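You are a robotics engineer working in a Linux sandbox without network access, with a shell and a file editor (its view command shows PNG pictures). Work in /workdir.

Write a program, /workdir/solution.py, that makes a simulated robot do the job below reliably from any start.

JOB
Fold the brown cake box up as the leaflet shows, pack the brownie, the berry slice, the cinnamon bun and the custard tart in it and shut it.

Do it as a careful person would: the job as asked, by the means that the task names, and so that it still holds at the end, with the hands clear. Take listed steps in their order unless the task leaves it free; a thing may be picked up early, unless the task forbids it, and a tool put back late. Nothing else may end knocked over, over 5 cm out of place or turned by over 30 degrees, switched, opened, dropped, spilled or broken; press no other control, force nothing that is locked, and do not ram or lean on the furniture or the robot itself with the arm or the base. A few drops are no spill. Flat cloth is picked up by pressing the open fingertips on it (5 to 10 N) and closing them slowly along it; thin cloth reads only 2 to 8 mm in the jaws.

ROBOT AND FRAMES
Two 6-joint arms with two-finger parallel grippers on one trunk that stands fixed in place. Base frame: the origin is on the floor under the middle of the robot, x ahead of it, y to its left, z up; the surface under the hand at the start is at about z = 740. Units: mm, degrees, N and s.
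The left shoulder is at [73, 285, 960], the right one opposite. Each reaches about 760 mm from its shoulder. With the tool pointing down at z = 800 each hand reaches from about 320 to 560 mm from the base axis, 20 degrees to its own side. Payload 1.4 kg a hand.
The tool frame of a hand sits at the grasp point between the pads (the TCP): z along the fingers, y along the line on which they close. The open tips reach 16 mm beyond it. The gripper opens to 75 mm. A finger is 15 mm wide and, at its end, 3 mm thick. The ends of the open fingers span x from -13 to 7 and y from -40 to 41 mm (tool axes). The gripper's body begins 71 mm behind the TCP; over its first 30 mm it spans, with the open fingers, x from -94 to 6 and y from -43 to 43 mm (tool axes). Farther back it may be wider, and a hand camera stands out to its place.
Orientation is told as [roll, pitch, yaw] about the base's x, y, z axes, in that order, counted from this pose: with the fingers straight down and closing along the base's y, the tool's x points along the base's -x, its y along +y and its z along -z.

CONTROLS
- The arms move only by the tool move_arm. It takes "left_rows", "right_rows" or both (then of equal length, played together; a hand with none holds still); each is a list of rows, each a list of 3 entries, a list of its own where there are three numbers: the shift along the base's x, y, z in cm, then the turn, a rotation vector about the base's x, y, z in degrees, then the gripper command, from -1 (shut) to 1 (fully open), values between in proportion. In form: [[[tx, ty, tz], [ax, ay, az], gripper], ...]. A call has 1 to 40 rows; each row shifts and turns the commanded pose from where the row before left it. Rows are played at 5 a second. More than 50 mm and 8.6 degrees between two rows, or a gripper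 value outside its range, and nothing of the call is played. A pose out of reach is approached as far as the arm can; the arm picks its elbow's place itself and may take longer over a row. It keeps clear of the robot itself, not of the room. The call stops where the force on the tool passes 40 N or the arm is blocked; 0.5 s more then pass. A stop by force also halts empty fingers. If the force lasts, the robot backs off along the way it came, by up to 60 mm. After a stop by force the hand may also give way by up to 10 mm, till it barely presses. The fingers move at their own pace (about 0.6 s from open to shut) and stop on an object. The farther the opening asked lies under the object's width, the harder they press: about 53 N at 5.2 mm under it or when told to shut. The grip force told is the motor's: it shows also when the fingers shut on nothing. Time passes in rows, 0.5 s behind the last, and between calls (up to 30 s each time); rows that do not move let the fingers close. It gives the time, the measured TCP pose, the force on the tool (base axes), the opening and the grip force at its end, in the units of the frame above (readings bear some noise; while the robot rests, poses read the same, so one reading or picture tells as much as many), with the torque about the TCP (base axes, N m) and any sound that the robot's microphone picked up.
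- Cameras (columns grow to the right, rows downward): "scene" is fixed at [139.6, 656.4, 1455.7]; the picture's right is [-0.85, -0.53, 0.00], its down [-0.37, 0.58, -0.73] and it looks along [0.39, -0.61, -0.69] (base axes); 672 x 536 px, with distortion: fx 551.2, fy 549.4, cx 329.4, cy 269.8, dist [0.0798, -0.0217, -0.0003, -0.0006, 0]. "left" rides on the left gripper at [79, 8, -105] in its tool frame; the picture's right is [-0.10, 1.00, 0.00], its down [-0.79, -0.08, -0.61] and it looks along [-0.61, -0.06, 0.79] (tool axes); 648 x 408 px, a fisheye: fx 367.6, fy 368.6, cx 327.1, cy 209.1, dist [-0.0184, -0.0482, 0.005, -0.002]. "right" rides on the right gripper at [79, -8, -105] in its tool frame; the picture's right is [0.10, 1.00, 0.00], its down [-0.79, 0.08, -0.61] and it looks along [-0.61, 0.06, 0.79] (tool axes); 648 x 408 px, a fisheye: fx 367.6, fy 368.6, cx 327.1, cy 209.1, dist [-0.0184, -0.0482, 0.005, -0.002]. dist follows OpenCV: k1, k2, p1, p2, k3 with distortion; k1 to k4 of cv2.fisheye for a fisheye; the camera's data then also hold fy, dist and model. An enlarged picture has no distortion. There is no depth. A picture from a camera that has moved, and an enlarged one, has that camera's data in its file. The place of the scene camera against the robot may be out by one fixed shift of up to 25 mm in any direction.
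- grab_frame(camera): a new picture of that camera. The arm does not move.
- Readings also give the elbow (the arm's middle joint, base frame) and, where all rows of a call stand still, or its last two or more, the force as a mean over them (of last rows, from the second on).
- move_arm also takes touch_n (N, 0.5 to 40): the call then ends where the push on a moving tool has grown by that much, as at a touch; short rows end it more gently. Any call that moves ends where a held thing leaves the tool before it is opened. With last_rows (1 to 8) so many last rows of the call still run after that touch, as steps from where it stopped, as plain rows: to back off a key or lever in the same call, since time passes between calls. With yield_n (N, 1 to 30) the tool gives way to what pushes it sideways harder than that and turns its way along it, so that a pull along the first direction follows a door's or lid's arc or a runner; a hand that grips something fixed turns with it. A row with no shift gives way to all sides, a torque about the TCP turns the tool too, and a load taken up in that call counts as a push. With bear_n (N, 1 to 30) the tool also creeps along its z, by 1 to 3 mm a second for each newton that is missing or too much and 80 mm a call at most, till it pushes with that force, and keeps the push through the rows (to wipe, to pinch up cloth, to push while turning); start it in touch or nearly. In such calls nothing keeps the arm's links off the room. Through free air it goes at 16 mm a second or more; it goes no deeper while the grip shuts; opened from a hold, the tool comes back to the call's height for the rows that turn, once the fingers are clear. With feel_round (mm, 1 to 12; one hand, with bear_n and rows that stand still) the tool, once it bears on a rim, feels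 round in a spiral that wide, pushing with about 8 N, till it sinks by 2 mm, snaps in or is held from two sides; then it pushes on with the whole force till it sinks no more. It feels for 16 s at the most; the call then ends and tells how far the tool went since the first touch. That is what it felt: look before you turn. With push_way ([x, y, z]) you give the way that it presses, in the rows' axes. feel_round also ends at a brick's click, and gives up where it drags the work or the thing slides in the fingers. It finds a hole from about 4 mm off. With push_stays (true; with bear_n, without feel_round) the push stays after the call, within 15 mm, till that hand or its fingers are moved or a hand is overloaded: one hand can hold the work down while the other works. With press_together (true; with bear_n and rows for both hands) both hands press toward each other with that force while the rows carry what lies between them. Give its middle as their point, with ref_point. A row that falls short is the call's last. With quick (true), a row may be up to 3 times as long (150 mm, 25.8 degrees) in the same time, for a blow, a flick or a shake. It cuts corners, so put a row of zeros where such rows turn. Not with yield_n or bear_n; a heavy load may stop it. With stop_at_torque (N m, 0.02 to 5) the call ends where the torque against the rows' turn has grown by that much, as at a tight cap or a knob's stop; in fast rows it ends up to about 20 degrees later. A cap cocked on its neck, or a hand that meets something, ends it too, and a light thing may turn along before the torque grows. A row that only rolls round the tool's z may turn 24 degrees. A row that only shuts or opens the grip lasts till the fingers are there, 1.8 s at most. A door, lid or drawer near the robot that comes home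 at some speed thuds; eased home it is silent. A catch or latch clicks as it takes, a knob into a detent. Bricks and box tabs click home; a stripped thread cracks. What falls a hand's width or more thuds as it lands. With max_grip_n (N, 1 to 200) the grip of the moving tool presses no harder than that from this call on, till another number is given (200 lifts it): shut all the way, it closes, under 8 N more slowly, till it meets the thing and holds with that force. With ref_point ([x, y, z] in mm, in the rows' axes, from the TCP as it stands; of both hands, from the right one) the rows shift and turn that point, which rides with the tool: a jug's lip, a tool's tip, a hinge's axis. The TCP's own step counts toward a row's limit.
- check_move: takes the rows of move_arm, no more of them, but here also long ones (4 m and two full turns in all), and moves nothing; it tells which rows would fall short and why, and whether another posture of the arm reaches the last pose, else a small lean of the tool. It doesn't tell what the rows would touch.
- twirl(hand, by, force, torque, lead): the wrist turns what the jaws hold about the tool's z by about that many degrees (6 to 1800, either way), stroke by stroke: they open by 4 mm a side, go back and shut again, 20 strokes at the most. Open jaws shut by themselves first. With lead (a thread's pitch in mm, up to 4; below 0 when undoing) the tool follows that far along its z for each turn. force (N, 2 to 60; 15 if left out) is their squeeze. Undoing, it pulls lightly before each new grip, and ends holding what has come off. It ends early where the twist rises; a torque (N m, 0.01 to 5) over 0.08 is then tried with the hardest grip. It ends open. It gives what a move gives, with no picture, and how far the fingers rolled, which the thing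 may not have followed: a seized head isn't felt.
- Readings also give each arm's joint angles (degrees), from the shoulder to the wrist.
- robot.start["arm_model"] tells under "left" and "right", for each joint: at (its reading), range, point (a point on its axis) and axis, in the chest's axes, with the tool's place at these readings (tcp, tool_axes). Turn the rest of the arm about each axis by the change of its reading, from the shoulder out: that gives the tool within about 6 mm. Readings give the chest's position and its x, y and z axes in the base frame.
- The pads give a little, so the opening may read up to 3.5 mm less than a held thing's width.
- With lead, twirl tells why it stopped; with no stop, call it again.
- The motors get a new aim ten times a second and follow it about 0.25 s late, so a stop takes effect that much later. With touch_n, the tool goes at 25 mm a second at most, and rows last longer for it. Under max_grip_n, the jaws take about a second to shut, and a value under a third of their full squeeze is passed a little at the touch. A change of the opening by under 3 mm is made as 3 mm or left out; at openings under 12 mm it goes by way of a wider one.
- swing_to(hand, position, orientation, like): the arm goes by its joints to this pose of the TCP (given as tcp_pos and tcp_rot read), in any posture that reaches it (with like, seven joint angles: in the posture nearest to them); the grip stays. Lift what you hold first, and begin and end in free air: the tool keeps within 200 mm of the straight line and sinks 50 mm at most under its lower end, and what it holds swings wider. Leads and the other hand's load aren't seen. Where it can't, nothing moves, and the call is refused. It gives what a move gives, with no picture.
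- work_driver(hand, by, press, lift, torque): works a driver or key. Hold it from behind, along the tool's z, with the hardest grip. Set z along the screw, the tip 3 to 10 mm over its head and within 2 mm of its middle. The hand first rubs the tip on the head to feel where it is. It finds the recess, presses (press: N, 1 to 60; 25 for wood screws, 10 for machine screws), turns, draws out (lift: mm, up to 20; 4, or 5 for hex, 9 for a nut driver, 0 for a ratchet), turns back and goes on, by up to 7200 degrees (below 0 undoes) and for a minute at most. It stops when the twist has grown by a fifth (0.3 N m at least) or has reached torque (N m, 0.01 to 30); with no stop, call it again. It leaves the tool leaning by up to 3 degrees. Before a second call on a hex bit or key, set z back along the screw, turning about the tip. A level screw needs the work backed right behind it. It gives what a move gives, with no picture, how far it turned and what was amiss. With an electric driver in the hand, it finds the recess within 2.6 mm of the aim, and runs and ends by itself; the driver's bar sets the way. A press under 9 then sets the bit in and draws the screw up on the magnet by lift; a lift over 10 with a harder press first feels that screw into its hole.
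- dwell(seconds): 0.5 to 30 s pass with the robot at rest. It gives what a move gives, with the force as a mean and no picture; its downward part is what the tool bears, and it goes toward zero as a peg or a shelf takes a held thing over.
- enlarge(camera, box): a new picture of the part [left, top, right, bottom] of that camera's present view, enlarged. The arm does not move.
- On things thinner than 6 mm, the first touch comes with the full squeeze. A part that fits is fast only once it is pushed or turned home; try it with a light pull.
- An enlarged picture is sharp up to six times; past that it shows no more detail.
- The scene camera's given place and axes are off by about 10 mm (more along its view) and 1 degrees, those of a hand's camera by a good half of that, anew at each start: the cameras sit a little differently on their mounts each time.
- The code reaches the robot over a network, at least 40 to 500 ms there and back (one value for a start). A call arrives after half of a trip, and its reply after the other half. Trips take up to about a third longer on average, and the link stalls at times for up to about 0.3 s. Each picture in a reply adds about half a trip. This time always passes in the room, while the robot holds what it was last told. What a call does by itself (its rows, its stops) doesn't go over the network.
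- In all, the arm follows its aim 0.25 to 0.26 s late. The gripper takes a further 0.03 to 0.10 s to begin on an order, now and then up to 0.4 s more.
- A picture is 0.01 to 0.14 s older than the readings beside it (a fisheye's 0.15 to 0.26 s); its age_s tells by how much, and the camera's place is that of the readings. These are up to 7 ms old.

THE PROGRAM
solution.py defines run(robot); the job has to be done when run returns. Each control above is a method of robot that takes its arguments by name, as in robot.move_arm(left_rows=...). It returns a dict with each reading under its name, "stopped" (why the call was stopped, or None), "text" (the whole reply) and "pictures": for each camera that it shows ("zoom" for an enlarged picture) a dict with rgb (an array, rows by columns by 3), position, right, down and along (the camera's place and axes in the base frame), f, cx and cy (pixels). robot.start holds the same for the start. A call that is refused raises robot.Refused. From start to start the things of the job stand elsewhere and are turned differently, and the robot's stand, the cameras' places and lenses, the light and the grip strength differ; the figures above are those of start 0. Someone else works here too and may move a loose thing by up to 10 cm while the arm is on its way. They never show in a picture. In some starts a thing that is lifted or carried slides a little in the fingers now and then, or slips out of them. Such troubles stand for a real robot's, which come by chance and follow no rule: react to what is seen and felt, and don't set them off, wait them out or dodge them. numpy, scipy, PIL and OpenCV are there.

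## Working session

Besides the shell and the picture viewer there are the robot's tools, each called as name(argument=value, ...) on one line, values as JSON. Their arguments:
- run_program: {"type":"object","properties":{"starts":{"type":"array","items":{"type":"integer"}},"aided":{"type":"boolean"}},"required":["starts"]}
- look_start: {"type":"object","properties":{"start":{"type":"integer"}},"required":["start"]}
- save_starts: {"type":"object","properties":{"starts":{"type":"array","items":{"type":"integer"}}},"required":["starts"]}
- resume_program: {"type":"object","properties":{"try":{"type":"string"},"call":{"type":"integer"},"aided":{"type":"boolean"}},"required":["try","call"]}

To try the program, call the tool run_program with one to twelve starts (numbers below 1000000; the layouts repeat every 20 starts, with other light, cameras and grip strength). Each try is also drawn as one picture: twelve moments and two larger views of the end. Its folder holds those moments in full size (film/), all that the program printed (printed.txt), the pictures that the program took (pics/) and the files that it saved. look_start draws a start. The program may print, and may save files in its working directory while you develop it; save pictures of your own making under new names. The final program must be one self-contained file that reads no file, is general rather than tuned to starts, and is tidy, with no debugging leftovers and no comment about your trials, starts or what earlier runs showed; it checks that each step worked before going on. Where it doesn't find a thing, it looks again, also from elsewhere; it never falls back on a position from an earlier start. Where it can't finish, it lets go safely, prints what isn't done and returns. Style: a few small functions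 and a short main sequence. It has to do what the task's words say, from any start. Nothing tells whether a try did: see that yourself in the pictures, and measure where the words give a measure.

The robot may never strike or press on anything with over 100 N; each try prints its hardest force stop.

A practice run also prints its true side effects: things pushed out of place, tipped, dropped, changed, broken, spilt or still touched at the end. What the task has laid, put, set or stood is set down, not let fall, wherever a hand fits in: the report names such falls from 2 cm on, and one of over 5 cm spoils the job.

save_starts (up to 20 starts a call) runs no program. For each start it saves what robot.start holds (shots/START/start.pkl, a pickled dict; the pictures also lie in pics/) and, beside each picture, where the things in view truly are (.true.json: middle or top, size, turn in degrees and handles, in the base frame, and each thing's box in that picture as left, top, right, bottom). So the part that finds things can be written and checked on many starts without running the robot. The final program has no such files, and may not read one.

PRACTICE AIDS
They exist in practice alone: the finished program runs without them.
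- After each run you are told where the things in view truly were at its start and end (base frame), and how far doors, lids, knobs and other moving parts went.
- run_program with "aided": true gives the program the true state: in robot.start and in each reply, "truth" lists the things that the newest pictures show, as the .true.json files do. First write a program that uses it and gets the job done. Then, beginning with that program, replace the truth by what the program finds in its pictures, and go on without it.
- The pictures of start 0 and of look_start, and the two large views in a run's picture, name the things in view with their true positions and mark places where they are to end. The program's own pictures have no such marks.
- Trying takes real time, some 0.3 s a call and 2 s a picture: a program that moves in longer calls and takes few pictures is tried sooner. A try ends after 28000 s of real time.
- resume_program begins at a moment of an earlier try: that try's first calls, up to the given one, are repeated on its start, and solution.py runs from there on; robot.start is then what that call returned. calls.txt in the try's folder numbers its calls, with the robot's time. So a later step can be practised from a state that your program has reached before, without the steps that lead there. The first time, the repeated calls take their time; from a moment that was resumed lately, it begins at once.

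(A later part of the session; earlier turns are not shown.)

```bash
cd /workdir; cat d3/blank.py d3/rig.py
```

```text
# ---------------------------------------------------------------- the box
# The box's frame lies on the table under the middle of its floor: x toward the right side, y toward the lid.

CARD = 3.0


def blank_panels():
    """name: (parent, a point of the crease, the crease's axis, outline) on the flat blank."""
    def both(*half):
        return list(half) + [(-u, v) for u, v in half[::-1]]

    panels = {'floor': (None, None, None, both((86.5, -91.5), (86.5, 91.5))),
              'front': ('floor', (0, -91.5), -X, both((87.9, -142.5), (87.9, -91.5))),
              'rim': ('front', (0, -142.5), -X, both((83.7, -149.5), (83.7, -142.5))),
              'inner': ('rim', (0, -149.5), -X, both((80.9, -198.3), (83.5, -149.5))),
              'back': ('floor', (0, 91.5), X, both((86.6, 91.5), (86.6, 142.8))),
              'lid': ('back', (0, 142.8), X, both((82.8, 142.8), (82.8, 315.8))),
              'tuck': ('lid', (0, 315.8), X, both((77.3, 315.8), (65.9, 358.5)))}
    ear = [(90, 88.3), (135.8, 88.3), (135.8, 127.3), (125.4, 147), (90, 147)]
    wing = [(82.3, 148.9), (91.7, 151), (100.7, 156.6), (108.6, 166.7), (125.5, 196.6), (125.5, 292.4), (82.3, 309.1)]
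    for s in (-1, 1):
        def mirror(outline, t=1):
            return [(s * u, t * v) for u, v in outline][::s * t]

        side = mirror([(86.5, -88.3), (137.7, -88.3), (137.7, 88.3), (86.5, 88.3)])
        panels['side', s] = ('floor', (s * 86.5, 0), -s * Y, side)
        panels['ear', s, -1] = (('side', s), (0, -88.3), -X, mirror(ear, -1))
        panels['ear', s, 1] = (('side', s), (0, 88.3), X, mirror(ear))
        panels['wing', s] = ('lid', (s * 82.3, 0), -s * Y, mirror(wing))
        panels['tab', s] = ('inner', (0, -198.3), -X, mirror([(32.1, -201.3), (63.3, -201.3), (64.8, -198.3), (30.2, -198.3)]))
    return panels


PANELS = blank_panels()


def folded(angles):
    """For each panel the motion that takes it from the flat blank to its place at these crease angles."""
    places = {}
    for name, (parent, at, axis, _) in PANELS.items():
        places[name] = places[parent] @ hinge([*at, CARD / 2], axis, angles.get(name, 0)) if parent else np.eye(4)
    return places


def panel_shape(outline):
    """A panel's bounding planes, and points and directions along its edges."""
    o = np.array(outline + outline[:1], float)
    out = np.array([unit([b[1] - a[1], a[0] - b[0], 0]) for a, b in zip(o, o[1:])])
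    planes = np.vstack([np.c_[out, -(out[:, :2] * o[:-1]).sum(1)], [[0, 0, 1, -CARD]], [[0, 0, -1, 0]] * (9 - len(o))])
    edges = [along(np.c_[o, np.full(len(o), z)], 7) for z in (0, CARD)]
    return planes, np.vstack([e[0] for e in edges]), np.vstack([e[1] for e in edges])


SHAPES = {name: panel_shape(panel[3]) for name, panel in PANELS.items()}
EDGE_OWNER = np.concatenate([[i] * len(shape[1]) for i, shape in enumerate(SHAPES.values())])
EDGE_POINTS, EDGE_WAYS = (np.vstack([shape[k] for shape in SHAPES.values()]) for k in (1, 2))


def cast(places, directions):
    """Distance to the first card that each ray from the origin meets, and a number for the face met."""
    planes = np.array([SHAPES[name][0] @ inv(T) for name, T in places.items()], np.float32)
    slope = np.einsum('nk,pfk->npf', directions.astype(np.float32), planes[..., :3])
    t = -planes[..., 3] / np.where(np.abs(slope) < 1e-9, 1e-9, slope)
    entries = np.where(slope < 0, t, -np.inf)
    near = entries.max(2)
    near[(near > np.where(slope < 0, np.inf, t).min(2)) | (near < 0)] = np.inf
    n, first = np.arange(len(near)), near.argmin(1)
    return near[n, first], np.round(planes[first, entries[n, first].argmax(1), :3] @ [5, 11, 17])


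def edge_points(places, which=slice(None)):
    T = np.array(list(places.values()))[EDGE_OWNER[which]]
    return np.einsum('nij,nj->ni', T[:, :3, :3], EDGE_POINTS[which]) + T[:, :3, 3], np.einsum('nij,nj->ni', T[:, :3, :3], EDGE_WAYS[which])


def family(name):
    """A panel and all that hang on it."""
    return [name] + [n for child, panel in PANELS.items() if panel[0] == name for n in family(child)]


def owned_by(names):
    return np.isin(EDGE_OWNER, [list(PANELS).index(name) for name in names])


def visible_edges(pic, places):
    """The edge points that show in a picture: index, pixel, normal, and whether they lie on the box's outline."""
    P, ways = edge_points(places)
    uv, n = image_normals(pic, P, ways)
    rows, cols = pic['rgb'].shape[:2]
    i = np.flatnonzero((uv > 3).all(1) & (uv < [cols - 4, rows - 4]).all(1) & (P[:, 2] > 0.35 * np.linalg.norm(P, axis=1)))
    i = i[pic['clear'][uv[i, 1].astype(int), uv[i, 0].astype(int)]]
    far = np.linalg.norm(P[i], axis=1)
    i = i[cast(places, P[i] / far[:, None])[0] > far - 0.7]
    if not len(i):
        return i, uv[i], n[i], i > 0
    da, db = (cast(places, rays(pic, uv[i] + s * n[i]))[0] for s in (0.7, -0.7))
    wide = [np.isinf(cast(places, rays(pic, uv[i] + s * n[i]))[0]) for s in (4, -4)]
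    outline = (np.isinf(da) & wide[0] & np.isfinite(db)) | (np.isinf(db) & wide[1] & np.isfinite(da))
    n[i[np.isinf(db)]] *= -1
    inside = np.isfinite(da + db) & ~wide[0] & ~wide[1] & (np.abs(np.minimum(da, 1e6) - np.minimum(db, 1e6)) > 8)
    keep = outline | inside
    return i[keep], uv[i[keep]], n[i[keep]], outline[keep]


# ---------------------------------------------------------------- the robot

TIP = np.array([0, 0, 16.0])


class Trouble(Exception):
    """A step did not work."""


class Rig:
    """The robot, moved by where its hands truly are."""

    def __init__(self, robot):
        self.robot, self.last, self.belief = robot, robot.start, Belief()
        self.command = {hand: self.reading(hand) for hand in SIDE}
        self.opening = {hand: 75.0 for hand in SIDE}
        self.told = {hand: inv(self.reading(hand)) @ camera_pose(robot.start['pictures'][hand]) for hand in SIDE}
        self.mount, self.looked_from = {}, dict(self.command)
        self.furniture, self.table_edge, self.busy = [], 0, set()

    def reading(self, hand):
        return pose(self.last[hand + '_tcp_pos'], Rotation.from_euler('xyz', self.last[hand + '_tcp_rot'], degrees=True).as_matrix() @ DOWN)

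    def joints(self, hand):
        return np.delete(np.array(self.last[hand + '_joint angles'], float), 2)

    def width(self, hand):
        return min(75.0, self.last[hand + '_width'])

    def tool(self, hand):
        """Where the tool truly is."""
        return self.reading(hand) @ twist(self.belief.error(hand, self.joints(hand)) @ self.belief.mean)

    def joints_for(self, hand, T):
        q = ik(hand, T)
        for _ in range(2):
            if np.isnan(q[0]):
                raise Trouble(f'the {hand} hand cannot reach {T[:3, 3].round()}')
            q = ik(hand, T @ inv(twist(self.belief.error(hand, q) @ self.belief.mean)))
        if np.isnan(q[0]):
            raise Trouble(f'the {hand} hand cannot reach {T[:3, 3].round()}')
        return q

    def aim(self, hand, T, force=None, at=TIP):
        """The pose to command so that the soft arm comes to T, pushing with that force at that point of the tool."""
        q = self.joints_for(hand, T)
        return fk(hand, q if force is None else q + torques(hand, q, force, at) / STIFFNESS)

    def steps(self, hand, way, step, turn):
        """Divides a list of (commanded pose, opening) into rows' worth."""
        steps, last = [], self.command[hand]
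        for T, opening in way:
            shift, spin = T[:3, 3] - last[:3, 3], untwist(T @ inv(last))[3:]
            n = int(max(np.linalg.norm(shift) / step, np.linalg.norm(spin) / turn)) + 1
            steps += [(pose(last[:3, 3] + shift * i / n, twist(np.r_[0, 0, 0, spin * i / n])[:3, :3] @ last[:3, :3]), opening) for i in range(1, n + 1)]
            last = T
        return steps

    def row(self, hand, T, opening):
        shift, spin = T[:3, 3] - self.command[hand][:3, 3], untwist(T @ inv(self.command[hand]))[3:]
        self.command[hand], self.opening[hand] = T, opening
        return [(shift / 10).tolist(), spin.tolist(), float(np.clip(opening / 37.5 - 1, -1, 1))]

    def play(self, ways, step=40, turn=8, wait=0, **options):
        """Moves one hand or both along their ways; false if that was stopped."""
        while ways:
            steps = {hand: self.steps(hand, way, step, turn) for hand, way in ways.items()}
            count = max(map(len, steps.values())) + wait
            steps = {hand: s + s[-1:] * (count - len(s)) for hand, s in steps.items()}
            self.last = self.robot.move_arm(**{hand + '_rows': [self.row(hand, *s) for s in steps[hand][:40]] for hand in steps}, **options)
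            note(self, ways)
            played, stopped = 40, self.last['stopped']
            if stopped:
                self.command.update({hand: self.reading(hand) for hand in ways})
                if 'left the tool' not in str(stopped):
                    return False
                played = int(re.search(r'stopped in row (\d+)', self.last['text'])[1]) - 1
            ways, wait = {hand: s[played:] for hand, s in steps.items() if s[played:]}, 0
        return True

    def go(self, hand, T, opening=None, force=None, at=TIP, **options):
        return self.play({hand: [(self.aim(hand, T, force, at), self.opening[hand] if opening is None else opening)]}, **options)

    def grip(self, hand, opening, **options):
        return self.play({hand: [(self.command[hand], opening)]}, **options)

    def settle(self, hand, T, within=0.8):
        """Takes up what the joints' friction leaves of a move through free air."""
        for _ in range(4):
            if np.linalg.norm(apply(self.tool(hand), TIP) - apply(T, TIP)) < within:
                break
            q = ik(hand, self.command[hand]) + self.joints_for(hand, T) - ik(hand, self.reading(hand))
            if np.isnan(q[0]) or not self.play({hand: [(fk(hand, q), self.opening[hand])]}):
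                break

    def push(self, hand):
        return -np.array(self.last[hand + '_ft_force'])

    def picture(self, name):
        """A new picture, and the function that gives its camera's true pose from the belief's mean."""
        self.last = {**self.last, **self.robot.grab_frame(camera=name)}
        pic = prepare(self.last['pictures'][name])
        if name == 'scene':
            return pic, lambda m: camera_pose(pic) @ twist(m[self.belief.at['scene']])
        if name not in self.mount:
            self.mount[name], share = camera_in_hand(pic, self.told[name], self.width(name))
        hide_gripper(pic, self.mount[name], self.width(name))
        read, error = camera_pose(pic) @ inv(self.told[name]), self.belief.error(name, self.joints(name))
        moved = untwist(inv(self.looked_from[name]) @ read)
        keep = 0.9 * np.exp(-np.linalg.norm(moved / [150, 150, 150, 40, 40, 40]))
        self.belief.loosen((name, 'slack'), SLACK * np.sqrt(1 - keep**2), keep)
        self.looked_from[name] = read
        return pic, lambda m: read @ twist(error @ m) @ self.mount[name]

    def look(self, name, shifted=2.0, skip=(), scan={}, spans=(0, 130)):
        """Brings the belief up to date with a picture of the box, which may have shifted and have some creases at new angles.
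        True if the box was found and those creases' panels were seen."""
        pic, camera = self.picture(name)
        self.belief.loosen('box', np.array([1, 1, 0, 0, 0, 0.4]) * shifted)
        unsure = [n for crease in scan for n in family(crease)]
        for span in spans:
            belief = deepcopy(self.belief)
            belief.loosen('box', np.array([1, 1, 0, 0, 0, 0.2]) * span)
            start = belief.search(pic, camera, span) if span else belief.mean
            mean, cov, matched, sought = belief.fit(pic, camera, start, (40, 25, 12, 6, 3) if span or shifted > 4 else (20, 12, 6, 3), [*skip, *unsure])
            if scan:
                start = belief.scan(pic, camera, mean, scan)
                for crease in scan:
                    belief.expect(crease, start[belief.at[crease][0]], 8)
                mean, cov, matched, sought = belief.fit(pic, camera, start, (20, 10, 6, 3) if len(scan) > 1 else (10, 6, 3), skip)
            noted(self, name, pic, camera, mean, len(matched), len(sought))  # DEBUG
            if len(matched) > max(25, 0.5 * len(sought)):
                belief.mean, belief.cov = mean, cov
                self.belief.__dict__.update(belief.__dict__)
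                shows = owned_by(unsure)
                return not scan or shows[matched].sum() > max(5, 0.4 * shows[sought].sum())
        return False
```

```bash
cd /workdir; cat d3/core.py d3/sides.py d3/e2.py d3/dbg.py
```

```text
# ---------------------------------------------------------------- planning
# A track is a list of parts, a part a list of (pose, opening); the first part brings the hand to the card.
# A step offers its tracks as tracks(box, angles), each under a key.

ELBOW_ROOM = 35
PARK = {hand: ik(hand, pose([250, 560 * s, 960], rot(Z, 50 * s) @ DOWN)) for hand, s in SIDE.items()}


def tool_pose(tips, way, camera):
    """The tool with the middle of its fingertips at a point, pointing this way, its camera toward that side."""
    z = unit(way)
    x = unit(camera - np.dot(camera, z) * z)
    return pose(np.asarray(tips, float) - 16 * z, np.column_stack([x, np.cross(z, x), z]))


def back(T, by):
    return T @ pose(-by * Z)


def above(T, by):
    return pose(by * Z) @ T


def cards(box, angles, but=()):
    """The panels that stand off the table, as solids."""
    return [SHAPES[name][0] @ inv(box @ T) for name, T in folded(angles).items() if name not in but and apply(T, SHAPES[name][1])[:, 2].max() > 9]


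def other_arm(rig, hand):
    """Balls on the other arm, where it holds something or else where it is parked."""
    hand = OTHER[hand]
    return balls(hand, rig.joints(hand) if hand in rig.busy else PARK[hand], rig.width(hand))


def spare(rig, b, card):
    """The room round an arm's balls, in mm; a mm from the card counts as 3."""
    palm = b[:-11][b[:-11, 3] > 12]
    return min(clearance(b[:-3], BODY + rig.furniture), 3 * clearance(b, card), gap(palm, b[-3:]), (palm[:, 2] - palm[:, 3]).min() - TABLE + 10)


def choices(rig, hand, tracks, moving=(), box=None, angles=None):
    """(room, key, balls on the arm's way) for each track that the hand could take; a degree left to a joint counts as 3 mm."""
    box, angles = rig.belief.box() if box is None else box, angles or rig.belief.angles()
    whole, still = cards(box, angles), cards(box, angles, moving)
    for key, track in tracks(box, angles):
        stops = [(ik(hand, T), width, still if i else whole) for i, part in enumerate(track) for T, width in part[:-1:max(1, len(part) // 4)] + part[-1:]]
        least = min(min(3 * margin(q), 2 * (q[2] - 30)) for q, _, _ in stops)
        if least > 0:
            way = [balls(hand, q, width) for q, width, _ in stops]
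            yield min(least, *(spare(rig, b, stop[2]) for b, stop in zip(way, stops))), key, np.vstack(way)


def first_best(plans, enough):
    """Of plans that begin with their room, the first with enough, or else that with the most."""
    best = (-np.inf, None, None)
    for plan in plans:
        best = max(best, plan, key=lambda plan: plan[0])
        if best[0] >= enough:
            break
    return best


def roomiest(options, arm, enough=30):
    return first_best(((min(least, gap(way, arm) - ELBOW_ROOM), key, way) for least, key, way in options), enough)


def roomiest_pair(lefts, rights, enough=25):
    """(room, the left hand's key, the right one's) for two hands that work at once."""
    lefts, rights = (sorted(options, key=lambda option: -min(option[0], enough)) for options in (lefts, rights))
    best = (-np.inf, None, None)
    for left, right in product(lefts, rights):
        if min(left[0], right[0], enough) > best[0]:
            best = max(best, (min(left[0], right[0], gap(left[2], right[2]) - ELBOW_ROOM), left[1], right[1]), key=lambda plan: plan[0])
    return best


def standing_room(rig, box, angles):
    """The room that the box would have on the table at this place."""
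    P = apply(box, edge_points(folded(angles), slice(None, None, 3))[0])
    walls = apply(box, [[-87, -45, 0], [-87, 45, 0], [0, 91, 0]])[:, 0].min() - rig.table_edge
    return min(clearance(np.c_[P, np.zeros(len(P))], BODY + rig.furniture), walls + 25)


def best_place(rig, usual, work, angles=None, enough=25):
    """A place for the box near the usual (x, y, yaw), with room for it and, by work(box), for the hands."""
    offsets = np.stack(np.meshgrid(*[np.arange(-3, 4)] * 3), -1).reshape(-1, 3)
    best = (-np.inf, None)
    for offset in offsets[np.argsort((offsets**2).sum(1), kind='stable')]:
        x, y, yaw = usual + offset * [20, 25, 8]
        box = pose([x, y, rig.belief.box()[2, 3]], rot(Z, yaw))
        least = standing_room(rig, box, angles or rig.belief.angles())
        if least > best[0]:
            best = max(best, (min(least, work(box)), box), key=lambda b: b[0])
        if best[0] > enough - 1.5 * (offset**2).sum():
            break
    print('  place room %.0f' % best[0], untwist(best[1])[[0, 1, 5]])  # DEBUG
    return best[1]


# ---------------------------------------------------------------- moving

def follow(rig, hand, part, force=None, **options):
    if not rig.play({hand: [(rig.aim(hand, T, force), width) for T, width in part]}, **options):
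        raise Trouble(f'the {hand} hand ran into something')


def joint_path(corners):
    """Joint angles a row apart, from the first of these to the last."""
    return [q for a, b in zip(corners, corners[1:]) if np.abs(b - a).max() > 0.01
            for q in np.linspace(a, b, int(np.abs((b - a) / [4.5, 4.5, 5, 7, 7, 7]).max()) + 2)[1:]]


def travel(rig, hand, goal, width):
    """Swings the arm to these joint angles, raised as far as it takes to clear what is in the way."""
    start, card, arm = rig.joints(hand), cards(rig.belief.box(), rig.belief.angles()), balls(OTHER[hand], rig.joints(OTHER[hand]), 75)

    def raised(first, second, bend):
        up = np.array([0, -1, bend, 1 - bend, 0, 0])
        return joint_path([start, *np.clip([start + first * up, goal + second * up], LOW + 3, HIGH - 3), goal])

    def cost(path):
        return sum(max(0, 70 - min(spare(rig, b, card), gap(b, arm) - ELBOW_ROOM))**2 for b in (balls(hand, q, 75) for q in path)) + 300 * len(path)

    if np.abs(goal - start).max() > 1:
        path = min((raised(a, b, bend) for a in (0, 12, 28) for b in (0, 12, 28) for bend in (0, 0.6)), key=cost)
        if not rig.play({hand: [(fk(hand, q), width) for q in path]}, step=48, turn=8.4, max_grip_n=200):
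            raise Trouble(f'the {hand} arm ran into something')
        rig.command[hand] = rig.reading(hand)


def park(rig, hand):
    if hand not in rig.busy and np.abs(rig.joints(hand) - PARK[hand]).max() > 6:
        travel(rig, hand, PARK[hand], 75)


def choose(rig, hand, tracks, moving=()):
    return needs_room(roomiest(choices(rig, hand, tracks, moving), other_arm(rig, hand)))[0]


def needs_room(plan):
    print('  room %.0f' % plan[0], *[p for p in plan[1:] if isinstance(p, tuple)])  # DEBUG
    if plan[0] < -10:
        raise Trouble('there is no room to work')
    return plan[1:]


def approach(rig, hand, tracks, key, **look):
    """Goes to the start of a track and looks there. Gives the track as the box is then seen."""
    belief = rig.belief
    park(rig, OTHER[hand])
    before, (start, width) = belief.box(), dict(tracks(belief.box(), belief.angles()))[key][0][0]
    travel(rig, hand, rig.joints_for(hand, start), width)
    if not rig.look(hand, **look):
        raise Trouble(f'the {hand} hand does not see the box')
    if np.linalg.norm(untwist(inv(before) @ belief.box()) * [1, 1, 1, 0, 0, 2]) > 35:
        raise Trouble('the box has been moved')
    return dict(tracks(belief.box(), belief.angles()))[key]


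def press(rig, hand, T, force, at=TIP, deepest=15):
    """Builds up this push, a mostly downward one, at that point of the tool, over the pose T and not far under it."""
    for _ in range(8):
        pressed, height = -rig.push(hand)[2], (rig.tool(hand) - T)[2, 3]
        if pressed > -force[2] - 4 or height < -deepest:
            break
        rig.go(hand, above(T, height), force=force * min(1, (pressed + 10) / -force[2]), at=at, step=8)


def let_go(rig, hand, opening=45):
    rig.grip(hand, opening, max_grip_n=200, wait=2)
    follow(rig, hand, [(back(rig.tool(hand), 75), opening)], step=20)
    rig.busy.discard(hand)


def between(A, B, count):
    """Poses from A to B, both lying flat."""
    turn = untwist(B @ inv(A))[5]
    return [pose(A[:3, 3] + f * (B - A)[:3, 3], rot(Z, f * turn) @ A[:3, :3]) for f in np.linspace(0, 1, count)]


class Stance:
    """A hand's way of working at a crease. In the crease's frame x points outward, away from the floor of the box.
    The fingers close along x, the camera lies toward c * y, and the hand leans toward the camera.
    Pad 1 is the outer one, pad -1 the inner one, 0 their middle."""

    def __init__(self, rig, hand, box, crease, offset, c, lean):
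        _, at, axis, _ = PANELS[crease]
        self.rig, self.hand, self.c, self.lean = rig, hand, c, lean
        self.frame = box @ pose(np.array([*at, 0]) + offset * np.abs(axis), np.column_stack([np.cross(Z, axis), -axis, Z]))

    def corner(self, pad, width):
        return np.array([np.interp(self.lean, [-5, 5], [-5, 6.5]), self.c * pad * width / 2, 16])

    def pose(self, x, z, width=0, tilt=0, pad=-1):
        """The tool's pose with that pad's tip at (x, z), the hand tilted inward."""
        R = rot(Y, -tilt) @ rot(X, -self.c * self.lean) @ np.column_stack([self.c * Y, self.c * X, -Z])
        return self.frame @ pose([x, 0, z] - R @ self.corner(pad, width), R)

    def part(self, keys):
        return [(self.pose(*key), key[2]) for key in keys]

    def stop(self, x, z, width=0, tilt=0, pad=-1, force=(0, 0), opening=None):
        aim = self.rig.aim(self.hand, self.pose(x, z, width, tilt, pad), self.frame[:3, [0, 2]] @ force, self.corner(pad, width))
        return aim, width if opening is None else opening

    def go(self, *stops, **options):
        return self.rig.play({self.hand: stops}, **options)

    def width(self):
        return self.rig.width(self.hand)

    def tip(self, pad=-1, more=0):
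        return apply(inv(self.frame) @ self.rig.tool(self.hand), self.corner(pad, self.width() + more))[[0, 2]]

    def push(self):
        return self.rig.push(self.hand) @ self.frame[:3, [0, 2]]


def stances(rig, hand, crease, offsets, leans, parts):
    """The tracks that these parts, lists of (x, z, width, tilt), give in each stance."""
    def tracks(box, angles):
        for key in ((offset, c, lean) for lean in leans for offset in offsets for c in (-1, 1)):
            yield key, [Stance(rig, hand, box, crease, *key).part(keys) for keys in parts]
    return tracks


# ---------------------------------------------------------------- the side walls

BITE = [[(-30, 85, 75, 0)], [(-18, 3, 75, -4), (-18, 3, 55, 40), (-52, 3, 75, 0), (-52, 3, 30, 34)]]


def side_tracks(rig, s):
    return stances(rig, 'left', ('side', s), (0, -35, 35), (10, 20, 0, -10, 30), BITE)


def lean_on(hand, inside, tilt):
    """Brings the inner fingertip down on the floor of the box, that far inside the crease."""
    hand.go(hand.stop(-inside, 60, 75, tilt), hand.stop(-inside, 16, 75, tilt), hand.stop(-inside, 6, 75, tilt), step=15, max_grip_n=200)
    press(hand.rig, hand.hand, hand.pose(-inside, 3, 75, tilt), -PRESS * Z, hand.corner(-1, 75), deepest=10)
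    return hand.tip()


def open_up(hand, tilt):
    """Lets a bitten wall spring back, the inner fingertip still holding the box, and lifts the hand."""
    at, widths = hand.tip(-1, 6), [*np.arange(hand.width(), 75, 8), 75, 75]
    hand.go(*[hand.stop(*at, width + 6, tilt, force=(0, -5), opening=lag) for width, lag in zip(widths[1:], widths)],
            hand.stop(at[0], at[1] + 12, 81, 12, opening=75), hand.stop(*BITE[0][0]), step=20, max_grip_n=200)


def raise_side(hand, inside, name):
    """The outer pad takes the wall's edge, and the hand tilts about the inner fingertip."""
    at, tilt = lean_on(hand, inside, -4.5), 0
    s = '  raise %.0f: %s %s ' % (inside, at, hand.push())
    hand.go(*[hand.stop(*at, max(75 - 2 * i, 69), 0.6 * i - 4.5, force=(0, -PRESS), opening=0) for i in range(1, 11)], max_grip_n=GRIP)
    s += 'w%.0f/%.0f a%.0f |' % (hand.width(), hand.rig.last['left_gripper_force'], tang(name))
    for tilts in ((4, 8, 13, 18), (24, 30), (40,), (40,), (40,)):
        if hand.width() > 8:
            at, tilt = hand.tip(-1, 6), tilts[-1]
            hand.go(*[hand.stop(*at, hand.width() + 6, t, force=(-BIAS, -PRESS), opening=0) for t in tilts], step=30)
            s += ' %.0f(%.0f,%.0f;%.0f,%.0f)' % (tang(name), hand.tip()[0], hand.width(), *hand.push())
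    open_up(hand, tilt)
    print(s, 'rest %.0f' % tang(name))


def bend_side(hand, inside, most, name):
    """The outer fingertip bends a standing wall down toward the inner one, as far as that angle."""
    at = lean_on(hand, inside, 1)
    last = inside * np.sin(np.radians(most)) / np.sin(np.radians(most - 34))
    s = '  bend %.0f: %s %s last %.0f ' % (inside, at, hand.push(), last)
    hand.go(hand.stop(*at, 75, 34, force=(0, -PRESS)), turn=6); s += ' %.0f' % tang(name)
    for widths in np.array_split(np.arange(72, last - 3, -3), 2):
        at = hand.tip()
        hand.go(*[hand.stop(*at, width, 34, force=(0, -PRESS)) for width in widths], max_grip_n=30, wait=1)
        s += ' %.0f(%.0f,%.0f/%.0f;%.0f,%.0f)' % (tang(name), hand.tip()[0], hand.width(), hand.rig.last['left_gripper_force'], *hand.push())
    s += ' ears %.0f' % tang(('ear', name[1], 1))
    open_up(hand, 34)
    print(s, 'rest %.0f' % tang(name), '%.0f' % tang(('ear', name[1], 1)))


def fold_side(rig, s):
    belief, name, most, tracks = rig.belief, ('side', s), 152, side_tracks(rig, s)
    key = choose(rig, 'left', tracks, family(name))
    approach(rig, 'left', tracks, key, shifted=5)
    for _ in range(7):
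        hand, angle = Stance(rig, 'left', belief.box(), name, *key), belief.angles()[name]
        if angle > 87:
            return
        inside = 18 if angle < 40 else min(52, 66 - 51 * np.cos(np.radians(angle - 5)))
        if angle > 55:
            bend_side(hand, inside, most, name)
            most += 3
            for t in (-1, 1):
                belief.loosen(('ear', s, t), 8)
        else:
            raise_side(hand, inside, name)
        print('   ', rig.look('left', shifted=6, scan={name: range(0, 105, 7)}), bstr(belief), tstr())


PRESS, BIAS, GRIP = 28, 4, 15


def trial(rig):
    if stage(rig, 'a'):
        print(rig.look('left', spans=(250,)), rig.look('scene', shifted=0), end=' ')
        park(rig, 'left'); park(rig, 'right')
        print(rig.look('scene', shifted=0), bstr(rig.belief))
        for s in (1, -1):
            if roomiest(choices(rig, 'left', side_tracks(rig, s)), other_arm(rig, 'left'))[0] > 10:
                fold_side(rig, s)
    stage(rig, 'b')


import pickle
np.set_printoptions(precision=1, suppress=True, linewidth=200)
LOG = []
TRUE = {}
NAMES = {'front wall': 'front', 'wall top': 'rim', 'inner wall': 'inner', 'back wall': 'back', 'lid': 'lid', 'lid flap': 'tuck'}
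for _n, _s in (('left', -1), ('right', 1)):
    NAMES.update({_n + ' side': ('side', _s), _n + ' front ear': ('ear', _s, -1), _n + ' back ear': ('ear', _s, 1), _n + ' lid wing': ('wing', _s)})
def short(k): return k if isinstance(k, str) else k[0] + ''.join('-+'[s > 0] for s in k[1:])
def take(r):
    for t in r.get('truth') or []:
        n = t['name'].replace('brown cake box', '').strip()
        TRUE[NAMES.get(n, n or 'box')] = t
def tang(k): return TRUE.get(k, {}).get('now', np.nan)
def tstr(r=None):
    if r: take(r)
    b = TRUE.get('box', {})
    return 'T[%s %s%s %s]' % (' '.join('%.0f' % v for v in b.get('centre', [])), b.get('yaw'), ' tilt%s' % b['tilt'] if b.get('tilt') else '', changed('T', {k: t['now'] for k, t in TRUE.items() if 'now' in t}))
SEEN = {}
def changed(kind, d):
    out = [(k, a) for k, a in d.items() if abs(a - SEEN.get((kind, k), 0)) > 2]
    SEEN.update({(kind, k): a for k, a in out})
    return ' '.join('%s=%.0f' % (short(k), a) for k, a in out)
def bstr(b, m=None):
    x = (b.mean if m is None else m)[b.at['box']]
    return 'B[%.0f %.0f %.1f %.1f %s]' % (*x[:3], x[5], changed('B', b.angles(m)))
def note(rig, ways):
    take(rig.last)
    odd = [re.sub(r' \(the readings.*|, approached as far as the arm can| on the tool passed its limit| \((left|right) hand\)', '', l)[:130] for l in rig.last['text'].split('\n') if not l.startswith(('left_', 'right_', 'chest', 'clock', 'stops so')) and 'joints allow' not in l]
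    if odd: print('  ! %.0f' % rig.last['clock'], odd)
    LOG.append({'r': {k: v for k, v in rig.last.items() if k != 'pictures'}, 'cmd': dict(rig.command)})
def noted(rig, name, pic, camera, mean, matched, sought):
    take(rig.last)
    im = pic['rgb'].copy()
    i, uv, n, outline = visible_edges(pic, rig.belief.places(mean, camera))
    for p, o in zip(uv, outline): cv2.circle(im, tuple((p * 8).astype(int).tolist()), 8, (0, 255, 255) if o else (255, 0, 0), -1, cv2.LINE_AA, 3)
    k = len(LOG); cv2.imwrite('v%03d_%s.jpg' % (k, name), im[:, :, ::-1])
    LOG.append({'r': {k: v for k, v in rig.last.items() if k != 'pictures'}, 'pic': {k: v for k, v in pic.items() if k not in ('grey', 'brown', 'clear')}, 'cam': name, 'mean': mean, 'cov': rig.belief.cov.copy(), 'mount': dict(rig.mount), 'told': rig.told, 'true': dict(TRUE)})
    if VERBOSE: print('  v%03d %s %d/%d' % (k, name, matched, sought), bstr(rig.belief, mean), tstr())
VERBOSE = False
def tell(rig, hand, what=''):
    r = rig.last
    print('  ' + what, apply(inv(rig.belief.box()) @ rig.tool(hand), TIP).round(), 'w%.1f/%.0f' % (r[hand + '_width'], r[hand + '_gripper_force']), 'F', (rig.push(hand) @ rig.belief.box()[:3, :3]).round(), tstr())
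def fine(*names): print('     ', ' '.join('%s=%.1f' % (short(k), tang(k)) for k in names))
def tips(rig, h):
    T = inv(rig.belief.box()) @ rig.tool(h); w = rig.width(h)
    return np.round(apply(T, [[0, -w / 2, 16], [0, w / 2, 16]]), 1)
def say(rig, h, what=''):
    r = rig.last
    print(what, '%.0fs' % r['clock'], h[0], *tips(rig, h), 'w%.1f/%.0fN' % (r[h + '_width'], r[h + '_gripper_force']), 'F', np.round(-np.array(r[h + '_ft_force']) @ rig.belief.box()[:3, :3]), tstr())
class Counted:
    def __init__(s, robot, n): s.r, s.n, s.start, s.Refused = robot, n, robot.start, robot.Refused
    def __getattr__(s, k):
        def f(**kw):
            out = getattr(s.r, k)(**kw); s.n += 1; take(out); return out
        return f
def mark(rig, name):
    d = {k: v for k, v in rig.__dict__.items() if k not in ('robot', 'belief', 'last')}
    pickle.dump({'rig': d, 'belief': rig.belief.__dict__, 'last': {k: v for k, v in rig.last.items() if k != 'pictures'}, 'n': rig.robot.n, 'name': name, 'true': TRUE}, open('mark_%s.pkl' % name, 'wb'))
    print('== mark', name, 'call', rig.robot.n, '%.0fs' % rig.last['clock'], tstr())
STAGE = [None]
def stage(rig, name):
    """True if this stage is to be run."""
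    if STAGE[0] in (None, name):
        STAGE[0] = None; mark(rig, name); return True
    return False
def run(robot):
    take(robot.start)
    if 'RESUME' in globals():
        import base64, zlib
        d = pickle.loads(zlib.decompress(base64.b64decode(RESUME)))
        rig = Rig.__new__(Rig); rig.furniture, rig.table_edge, rig.busy = [], 0, set(); rig.__dict__.update(d['rig']); rig.belief = Belief(); rig.belief.__dict__.update(d['belief'])
        rig.last, rig.robot, STAGE[0] = d['last'], Counted(robot, d['n']), d['name']; TRUE.update(d['true'])
    else: rig = Rig(Counted(robot, 0))
    try: trial(rig)
    except Exception as e:
        import traceback; print('CRASH', repr(e), [(f.name, f.lineno) for f in traceback.extract_tb(e.__traceback__)][2:], tstr())
    finally: pickle.dump(LOG, open('log.pkl', 'wb'))
```

```bash
cd /workdir; cat d3/eye.py d3/belief.py d3/carry.py
```

```text
# ---------------------------------------------------------------- seeing

FINGER = [np.array([[6, 22.3, -46], [6.3, 17.8, -36], [5.3, 7.75, -9], [6.4, 2.8, 14]]), np.array([[6.5, 2, 15.3], [6.5, 0.8, 15.3]]),
          np.array([[4.5, 0, 16], [-5, 0, 16], [-18, 0.1, 2], [-37.3, 1.3, -20]])]


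def prepare(pic):
    """Adds a picture's brightness and its brownness."""
    rgb = cv2.GaussianBlur(pic['rgb'].astype(np.float32), (0, 0), 0.8)
    pic['grey'], pic['brown'] = rgb.mean(2), rgb[..., 0] - rgb[..., 2]
    pic['clear'] = np.ones(rgb.shape[:2], bool)
    return pic


def finger_outline(width):
    parts = [along(line, step) for line, step in zip(FINGER, (3, 0.3, 2.5))]
    P, ways = np.vstack([p[0] for p in parts]) + [0, width / 2, 0], np.vstack([p[1] for p in parts])
    return np.vstack([P, P * [1, -1, 1]]), np.vstack([-ways, ways * [1, -1, 1]])


def solve(residuals, x, information, rounds=2, soft=1.0):
    """Robust Gauss-Newton steps on residuals(x), with x expected near zero; gives x and its information."""
    for _ in range(rounds):
        r = residuals(x)
        J = np.column_stack([(residuals(x + d) - r) * 100 for d in np.eye(len(x)) / 100])
        step = np.zeros(len(x))
        for _ in range(6):
            w = 1 / (1 + ((r + J @ step) / soft)**2)
            H = J.T * w @ J * GRAIN / soft**2 + information
            step = -np.linalg.solve(H, J.T @ (w * r) * GRAIN / soft**2 + information @ x)
        x = x + step
    return x, H


GRAIN = 0.3


def camera_in_hand(pic, mount, width):
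    """Where the camera truly sits in the tool's frame, from the fingers' outline; and the share of it that was found."""
    P, ways = finger_outline(width)

    def seen(x):
        T = inv(mount @ twist(x))
        return image_normals(pic, apply(T, P), ways @ T[:3, :3].T)

    n = seen(np.zeros(6))[1]
    shifts = np.stack(np.meshgrid(*[np.arange(-21, 22, 1.5)] * 3), -1).reshape(-1, 3)
    uv, light = project(pic, apply(inv(mount), P[::2]) - shifts[:, None]), np.log(cv2.GaussianBlur(pic['grey'], (0, 0), 1.5) + 10)
    contrast = np.clip(sample(light, uv + 3 * n[::2]) - sample(light, uv - 3 * n[::2]), -0.5, 0.5).sum(1)
    x = np.r_[shifts[contrast.argmax()], 0, 0, 0]
    for reach in (6, 4, 3):
        (uv, n), s = seen(x), np.arange(-reach - 1, reach + 2.0)
        profile = sample(pic['grey'], uv[:, None] + s[:, None] * n[:, None])
        offset, height = best_step(profile[:, 2:] - profile[:, :-2], s[1:-1])
        goal, good = uv + offset[:, None] * n, height > 8
        x, _ = solve(lambda x: ((seen(x)[0] - goal) * n).sum(1)[good], x, np.diag(1 / np.array([8, 8, 8, 0.4, 0.4, 0.4])**2), soft=reach / 10)
    return mount @ twist(x), np.mean(good & (np.abs(((seen(x)[0] - goal) * n).sum(1)) < 0.7))


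def hide_gripper(pic, mount, width):
    """Marks the part of a hand camera's picture that its own gripper covers."""
    covered = np.zeros(pic['grey'].shape, np.uint8)
    finger = np.vstack([FINGER[0], FINGER[2], [[-80, 0, -68], [7, 0, -72], [7, 25, -72], [7, 25, -58]]]) + [0, width / 2, 0]
    palm = np.array([[x, y, z] for x, z in ((9, -66), (9, -100), (-90, -70)) for y in np.linspace(-45, 45, 7)])
    for part in (finger, finger * [1, -1, 1], palm):
        cv2.fillConvexPoly(covered, cv2.convexHull(project(pic, apply(inv(mount), part)).astype(np.int32)), 1)
    pic['clear'] = cv2.dilate(covered, np.ones((7, 7), np.uint8)) == 0


def find_edges(pic, places, reach, skip):
    """Looks across each of the box's expected edges for the real one: index, pixel found, normal; and those sought."""
    i, uv, n, outline = visible_edges(pic, places)
    use = (outline | (reach <= 12)) & ~owned_by(skip)[i]
    i, uv, n, outline = i[use], uv[use], n[use], outline[use]
    if not len(i):
        return i, uv, n, i
    s = np.arange(-reach - 3, reach + 4.0)
    at = uv[:, None] + s[:, None] * n[:, None]
    grey, brown = (sum(sample(pic[k], at + d * n[:, None, ::-1] * [1, -1]) for d in (-1.5, 0, 1.5)) / 3 for k in ('grey', 'brown'))
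    tint, before, after = brown / (grey + 10), slice(0, -6), slice(6, None)
    drop = (brown[:, 2:-4] - brown[:, 4:-2]) * (tint[:, before] > 0.25) * (tint[:, after] < 0.25) * (grey[:, after] > 0.5 * grey[:, before])
    change = np.abs(grey[:, 2:-4] - grey[:, 4:-2]) * (tint[:, before] > 0.25) * (tint[:, after] > 0.25)
    offset, height = best_step(np.where(outline[:, None], drop, change), s[3:-3])
    goal = uv + offset[:, None] * n
    good = (height > 5) & (sample(pic['clear'].astype(np.float32), goal)[:] > 0.9)
    return i[good], goal[good], n[good], i


# ---------------------------------------------------------------- what is known

CREASES = [name for name in PANELS if name != 'floor' and name[0] != 'tab']
SLACK = np.array([1.3, 1.3, 1.3, 0.3, 0.3, 0.3])
TABLE = 740.0


class Belief:
    """One Gaussian over the errors of the arms and the scene camera, the box's place and its crease angles."""

    def __init__(self):
        spreads = {'box': [150, 150, 4, 0.2, 0.2, 30], 'scene': [15, 15, 15, 1, 1, 1], **{name: [0.05] for name in CREASES}}
        for hand in SIDE:
            spreads[hand], spreads[hand, 'slack'] = [1, 1, 1, 2, 2, 2, 5, 5, 3], SLACK
        ends = np.cumsum([len(s) for s in spreads.values()])
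        self.at = {name: np.arange(end - len(s), end) for (name, s), end in zip(spreads.items(), ends)}
        self.mean, self.cov = np.zeros(ends[-1]), np.diag(np.concatenate(list(spreads.values()))**2)
        self.mean[self.at['box'][:3]] = 380, 120, TABLE

    def box(self, m=None):
        return twist((self.mean if m is None else m)[self.at['box']])

    def angles(self, m=None):
        return {name: (self.mean if m is None else m)[self.at[name][0]] for name in CREASES}

    def spread(self, name):
        return np.sqrt(np.diag(self.cov)[self.at[name]])

    def error(self, hand, q):
        """The matrix that gives, from the mean, how far the tool truly lies from its reading at these joint angles."""
        T, points, axes = chain(hand, q)
        A = np.zeros((6, len(self.mean)))
        shift = np.vstack([np.radians(np.cross(axes, T[:3, 3] - points)), np.eye(3)])
        A[:, self.at[hand]] = np.hstack([shift @ T[:3, :3], np.vstack([axes, np.zeros((3, 3))]) @ T[:3, :3]]).T
        A[:, self.at[hand, 'slack']] = np.eye(6)
        return A

    def loosen(self, name, spread, keep=1.0):
        i = self.at[name]
        self.mean[i] *= keep
        self.cov[i] *= keep
        self.cov[:, i] *= keep
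        self.cov[i, i] += np.square(spread)

    def expect(self, crease, angle, spread):
        self.loosen(crease, spread, keep=0)
        self.mean[self.at[crease]] = angle

    def places(self, m, camera):
        T = inv(camera(m)) @ self.box(m)
        return {name: T @ place for name, place in folded(self.angles(m)).items()}

    def fit(self, pic, camera, start, reaches, skip=()):
        """Fits the box's edges to a picture; camera(mean) is its pose. Gives mean, covariance, and the edges matched and sought."""
        x, H = start - self.mean, inv(self.cov)
        for reach in reaches:
            i, goal, n, sought = find_edges(pic, self.places(self.mean + x, camera), reach, skip)

            def residuals(x):
                return ((project(pic, edge_points(self.places(self.mean + x, camera), i)[0]) - goal) * n).sum(1)

            if len(i) < 10:
                return self.mean, self.cov, i[:0], sought
            x, H = solve(residuals, x, inv(self.cov), rounds=1, soft=max(reach / 5, 0.7))
        return self.mean + x, inv(H), i[np.abs(residuals(x)) < 1.2], sought

    def search(self, pic, camera, span):
        """The mean with the box shifted and turned to where its outline best parts brown from not brown."""
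        places, view = self.places(self.mean, camera), inv(camera(self.mean))
        P, ways = edge_points(places, slice(None, None, 9))
        P = np.vstack([P + s * unit(np.cross(ways, P)) for s in (-11, 11)])
        card = np.isfinite(cast(places, unit(P))[0])
        P, weight = apply(inv(places['floor']), P), np.where(card, 1 / card.sum(), -0.7 / (~card).sum())
        tint = pic['brown'] / (pic['grey'] + 10)
        score = np.where(pic['clear'], np.where((tint > 0.25) & (tint < 0.9), 1, -1), 0).astype(np.float32)
        score = np.pad(cv2.GaussianBlur(score, (0, 0), 3), 1)
        shifts = np.stack(np.meshgrid(*[np.arange(-span, span + 1, 10.0)] * 2, [0]), -1).reshape(-1, 3)
        best = (-np.inf, None)
        for turn in range(-48, 49, 4):
            m = self.mean.copy()
            m[self.at['box'][5]] += turn
            fits = sample(score, project(pic, apply(view, apply(self.box(m), P) + shifts[:, None])) + 1) @ weight
            m[self.at['box'][:3]] += shifts[fits.argmax()]
            best = max(best, (fits.max(), m), key=lambda b: b[0])
        return best[1]

    def scan(self, pic, camera, mean, ranges):
        """The mean with, of these angles for some creases, those that best explain what is brown and how it is shaded."""
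        means = np.tile(mean, (np.prod([len(r) for r in ranges.values()]), 1))
        means[:, [self.at[crease][0] for crease in ranges]] = list(product(*ranges.values()))
        options, moving = [self.places(m, camera) for m in means], owned_by([n for crease in ranges for n in family(crease)])
        uv = np.vstack([project(pic, edge_points(places, moving)[0][::3]) for places in options])
        swept = cv2.fillConvexPoly(np.zeros(pic['grey'].shape, np.uint8), cv2.convexHull(uv.astype(np.int32)), 1)
        rows, cols = np.nonzero(cv2.dilate(swept, np.ones((9, 9), np.uint8)) & pic['clear'])
        if len(rows) < 200:
            return mean
        rows, cols = np.random.default_rng(0).permutation(np.c_[rows, cols])[:2500].T
        sight, light = rays(pic, np.c_[cols, rows]), np.log(pic['grey'][rows, cols] + 10)
        brown, costs = pic['brown'][rows, cols] > 0.25 * (pic['grey'][rows, cols] + 10), []
        for places in options:
            far, face = cast(places, sight)
            card = np.isfinite(far)
            shades = [light[card & brown & (face == f)] for f in np.unique(face[card & brown])]
            costs.append((card != brown).sum() + sum(np.minimum(np.abs(s - np.median(s)), 0.4).sum() * 2 for s in shades))
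        return means[np.argmin(costs)]


# ---------------------------------------------------------------- shifting the box

def tipped(box, grasp, crease, most):
    """The part in which a hand tips the box over a crease, that crease just off the table."""
    _, at, axis, _ = PANELS[crease]
    return [(above(box, min(3, a / 5)) @ hinge([*at, 0], -axis, a) @ grasp, 0) for a in np.linspace(0, most, 13 if most else 1)]


def carry_tracks(goal, crease, most, box, angles):
    t = np.sign(PANELS[crease][1][1]) if most else 0
    for lean in (-20 * t, -30 * t, -10 * t, 0) if most else (0, 20, -20):
        for s in (s for s in (-1, 1) if angles['side', s] > 50):
            for v in (35 * t, 0) if most else (25, -25):
                for c in (-1, 1):
                    grasp = folded({('side', s): 88})['side', s] @ tool_pose([s * 110, v, 1.5], rot(Z, s * lean) @ (-s * X), c * Y)
                    way = [(B @ grasp, 0) for B in between(box, goal, 8)]
                    yield (lean, s, v, c), ([(above(box @ grasp, 70), 60), (box @ grasp, 60)], way, tipped(goal, grasp, crease, most), [(goal @ grasp, 40), (above(goal @ grasp, 70), 40)])


def carry(rig, goal, crease='back', most=0):
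    """The left hand slides the box to a place by a side wall, and there tips it over a crease."""
    belief = rig.belief
    come, *_, go = approach(rig, 'left', partial(carry_tracks, goal, crease, most), PANELS, shifted=10)[1]
    follow(rig, 'left', come, step=20)
    rig.grip('left', 0, max_grip_n=200, wait=4); tell(rig, 'left', 'pinch')
    grasp = inv(belief.box()) @ rig.tool('left')
    follow(rig, 'left', [(B @ grasp, 0) for B in between(belief.box(), goal, 8)], -1.5 * Z, step=15, turn=3, wait=1)
    if most:
        arc = tipped(goal, grasp, crease, most)
        for part in (arc[:7], arc[7:], arc[::-1]):
            follow(rig, 'left', part, step=15, turn=6); tell(rig, 'left', 'tip')
        belief.expect(crease, 0.6 * most - 10, 6)
    rig.grip('left', 40, wait=2)
    follow(rig, 'left', go, step=20)
    belief.mean[belief.at['box']] = untwist(goal)
    rig.look('left', shifted=8)
    print('carried', bstr(rig.belief), tstr())
```

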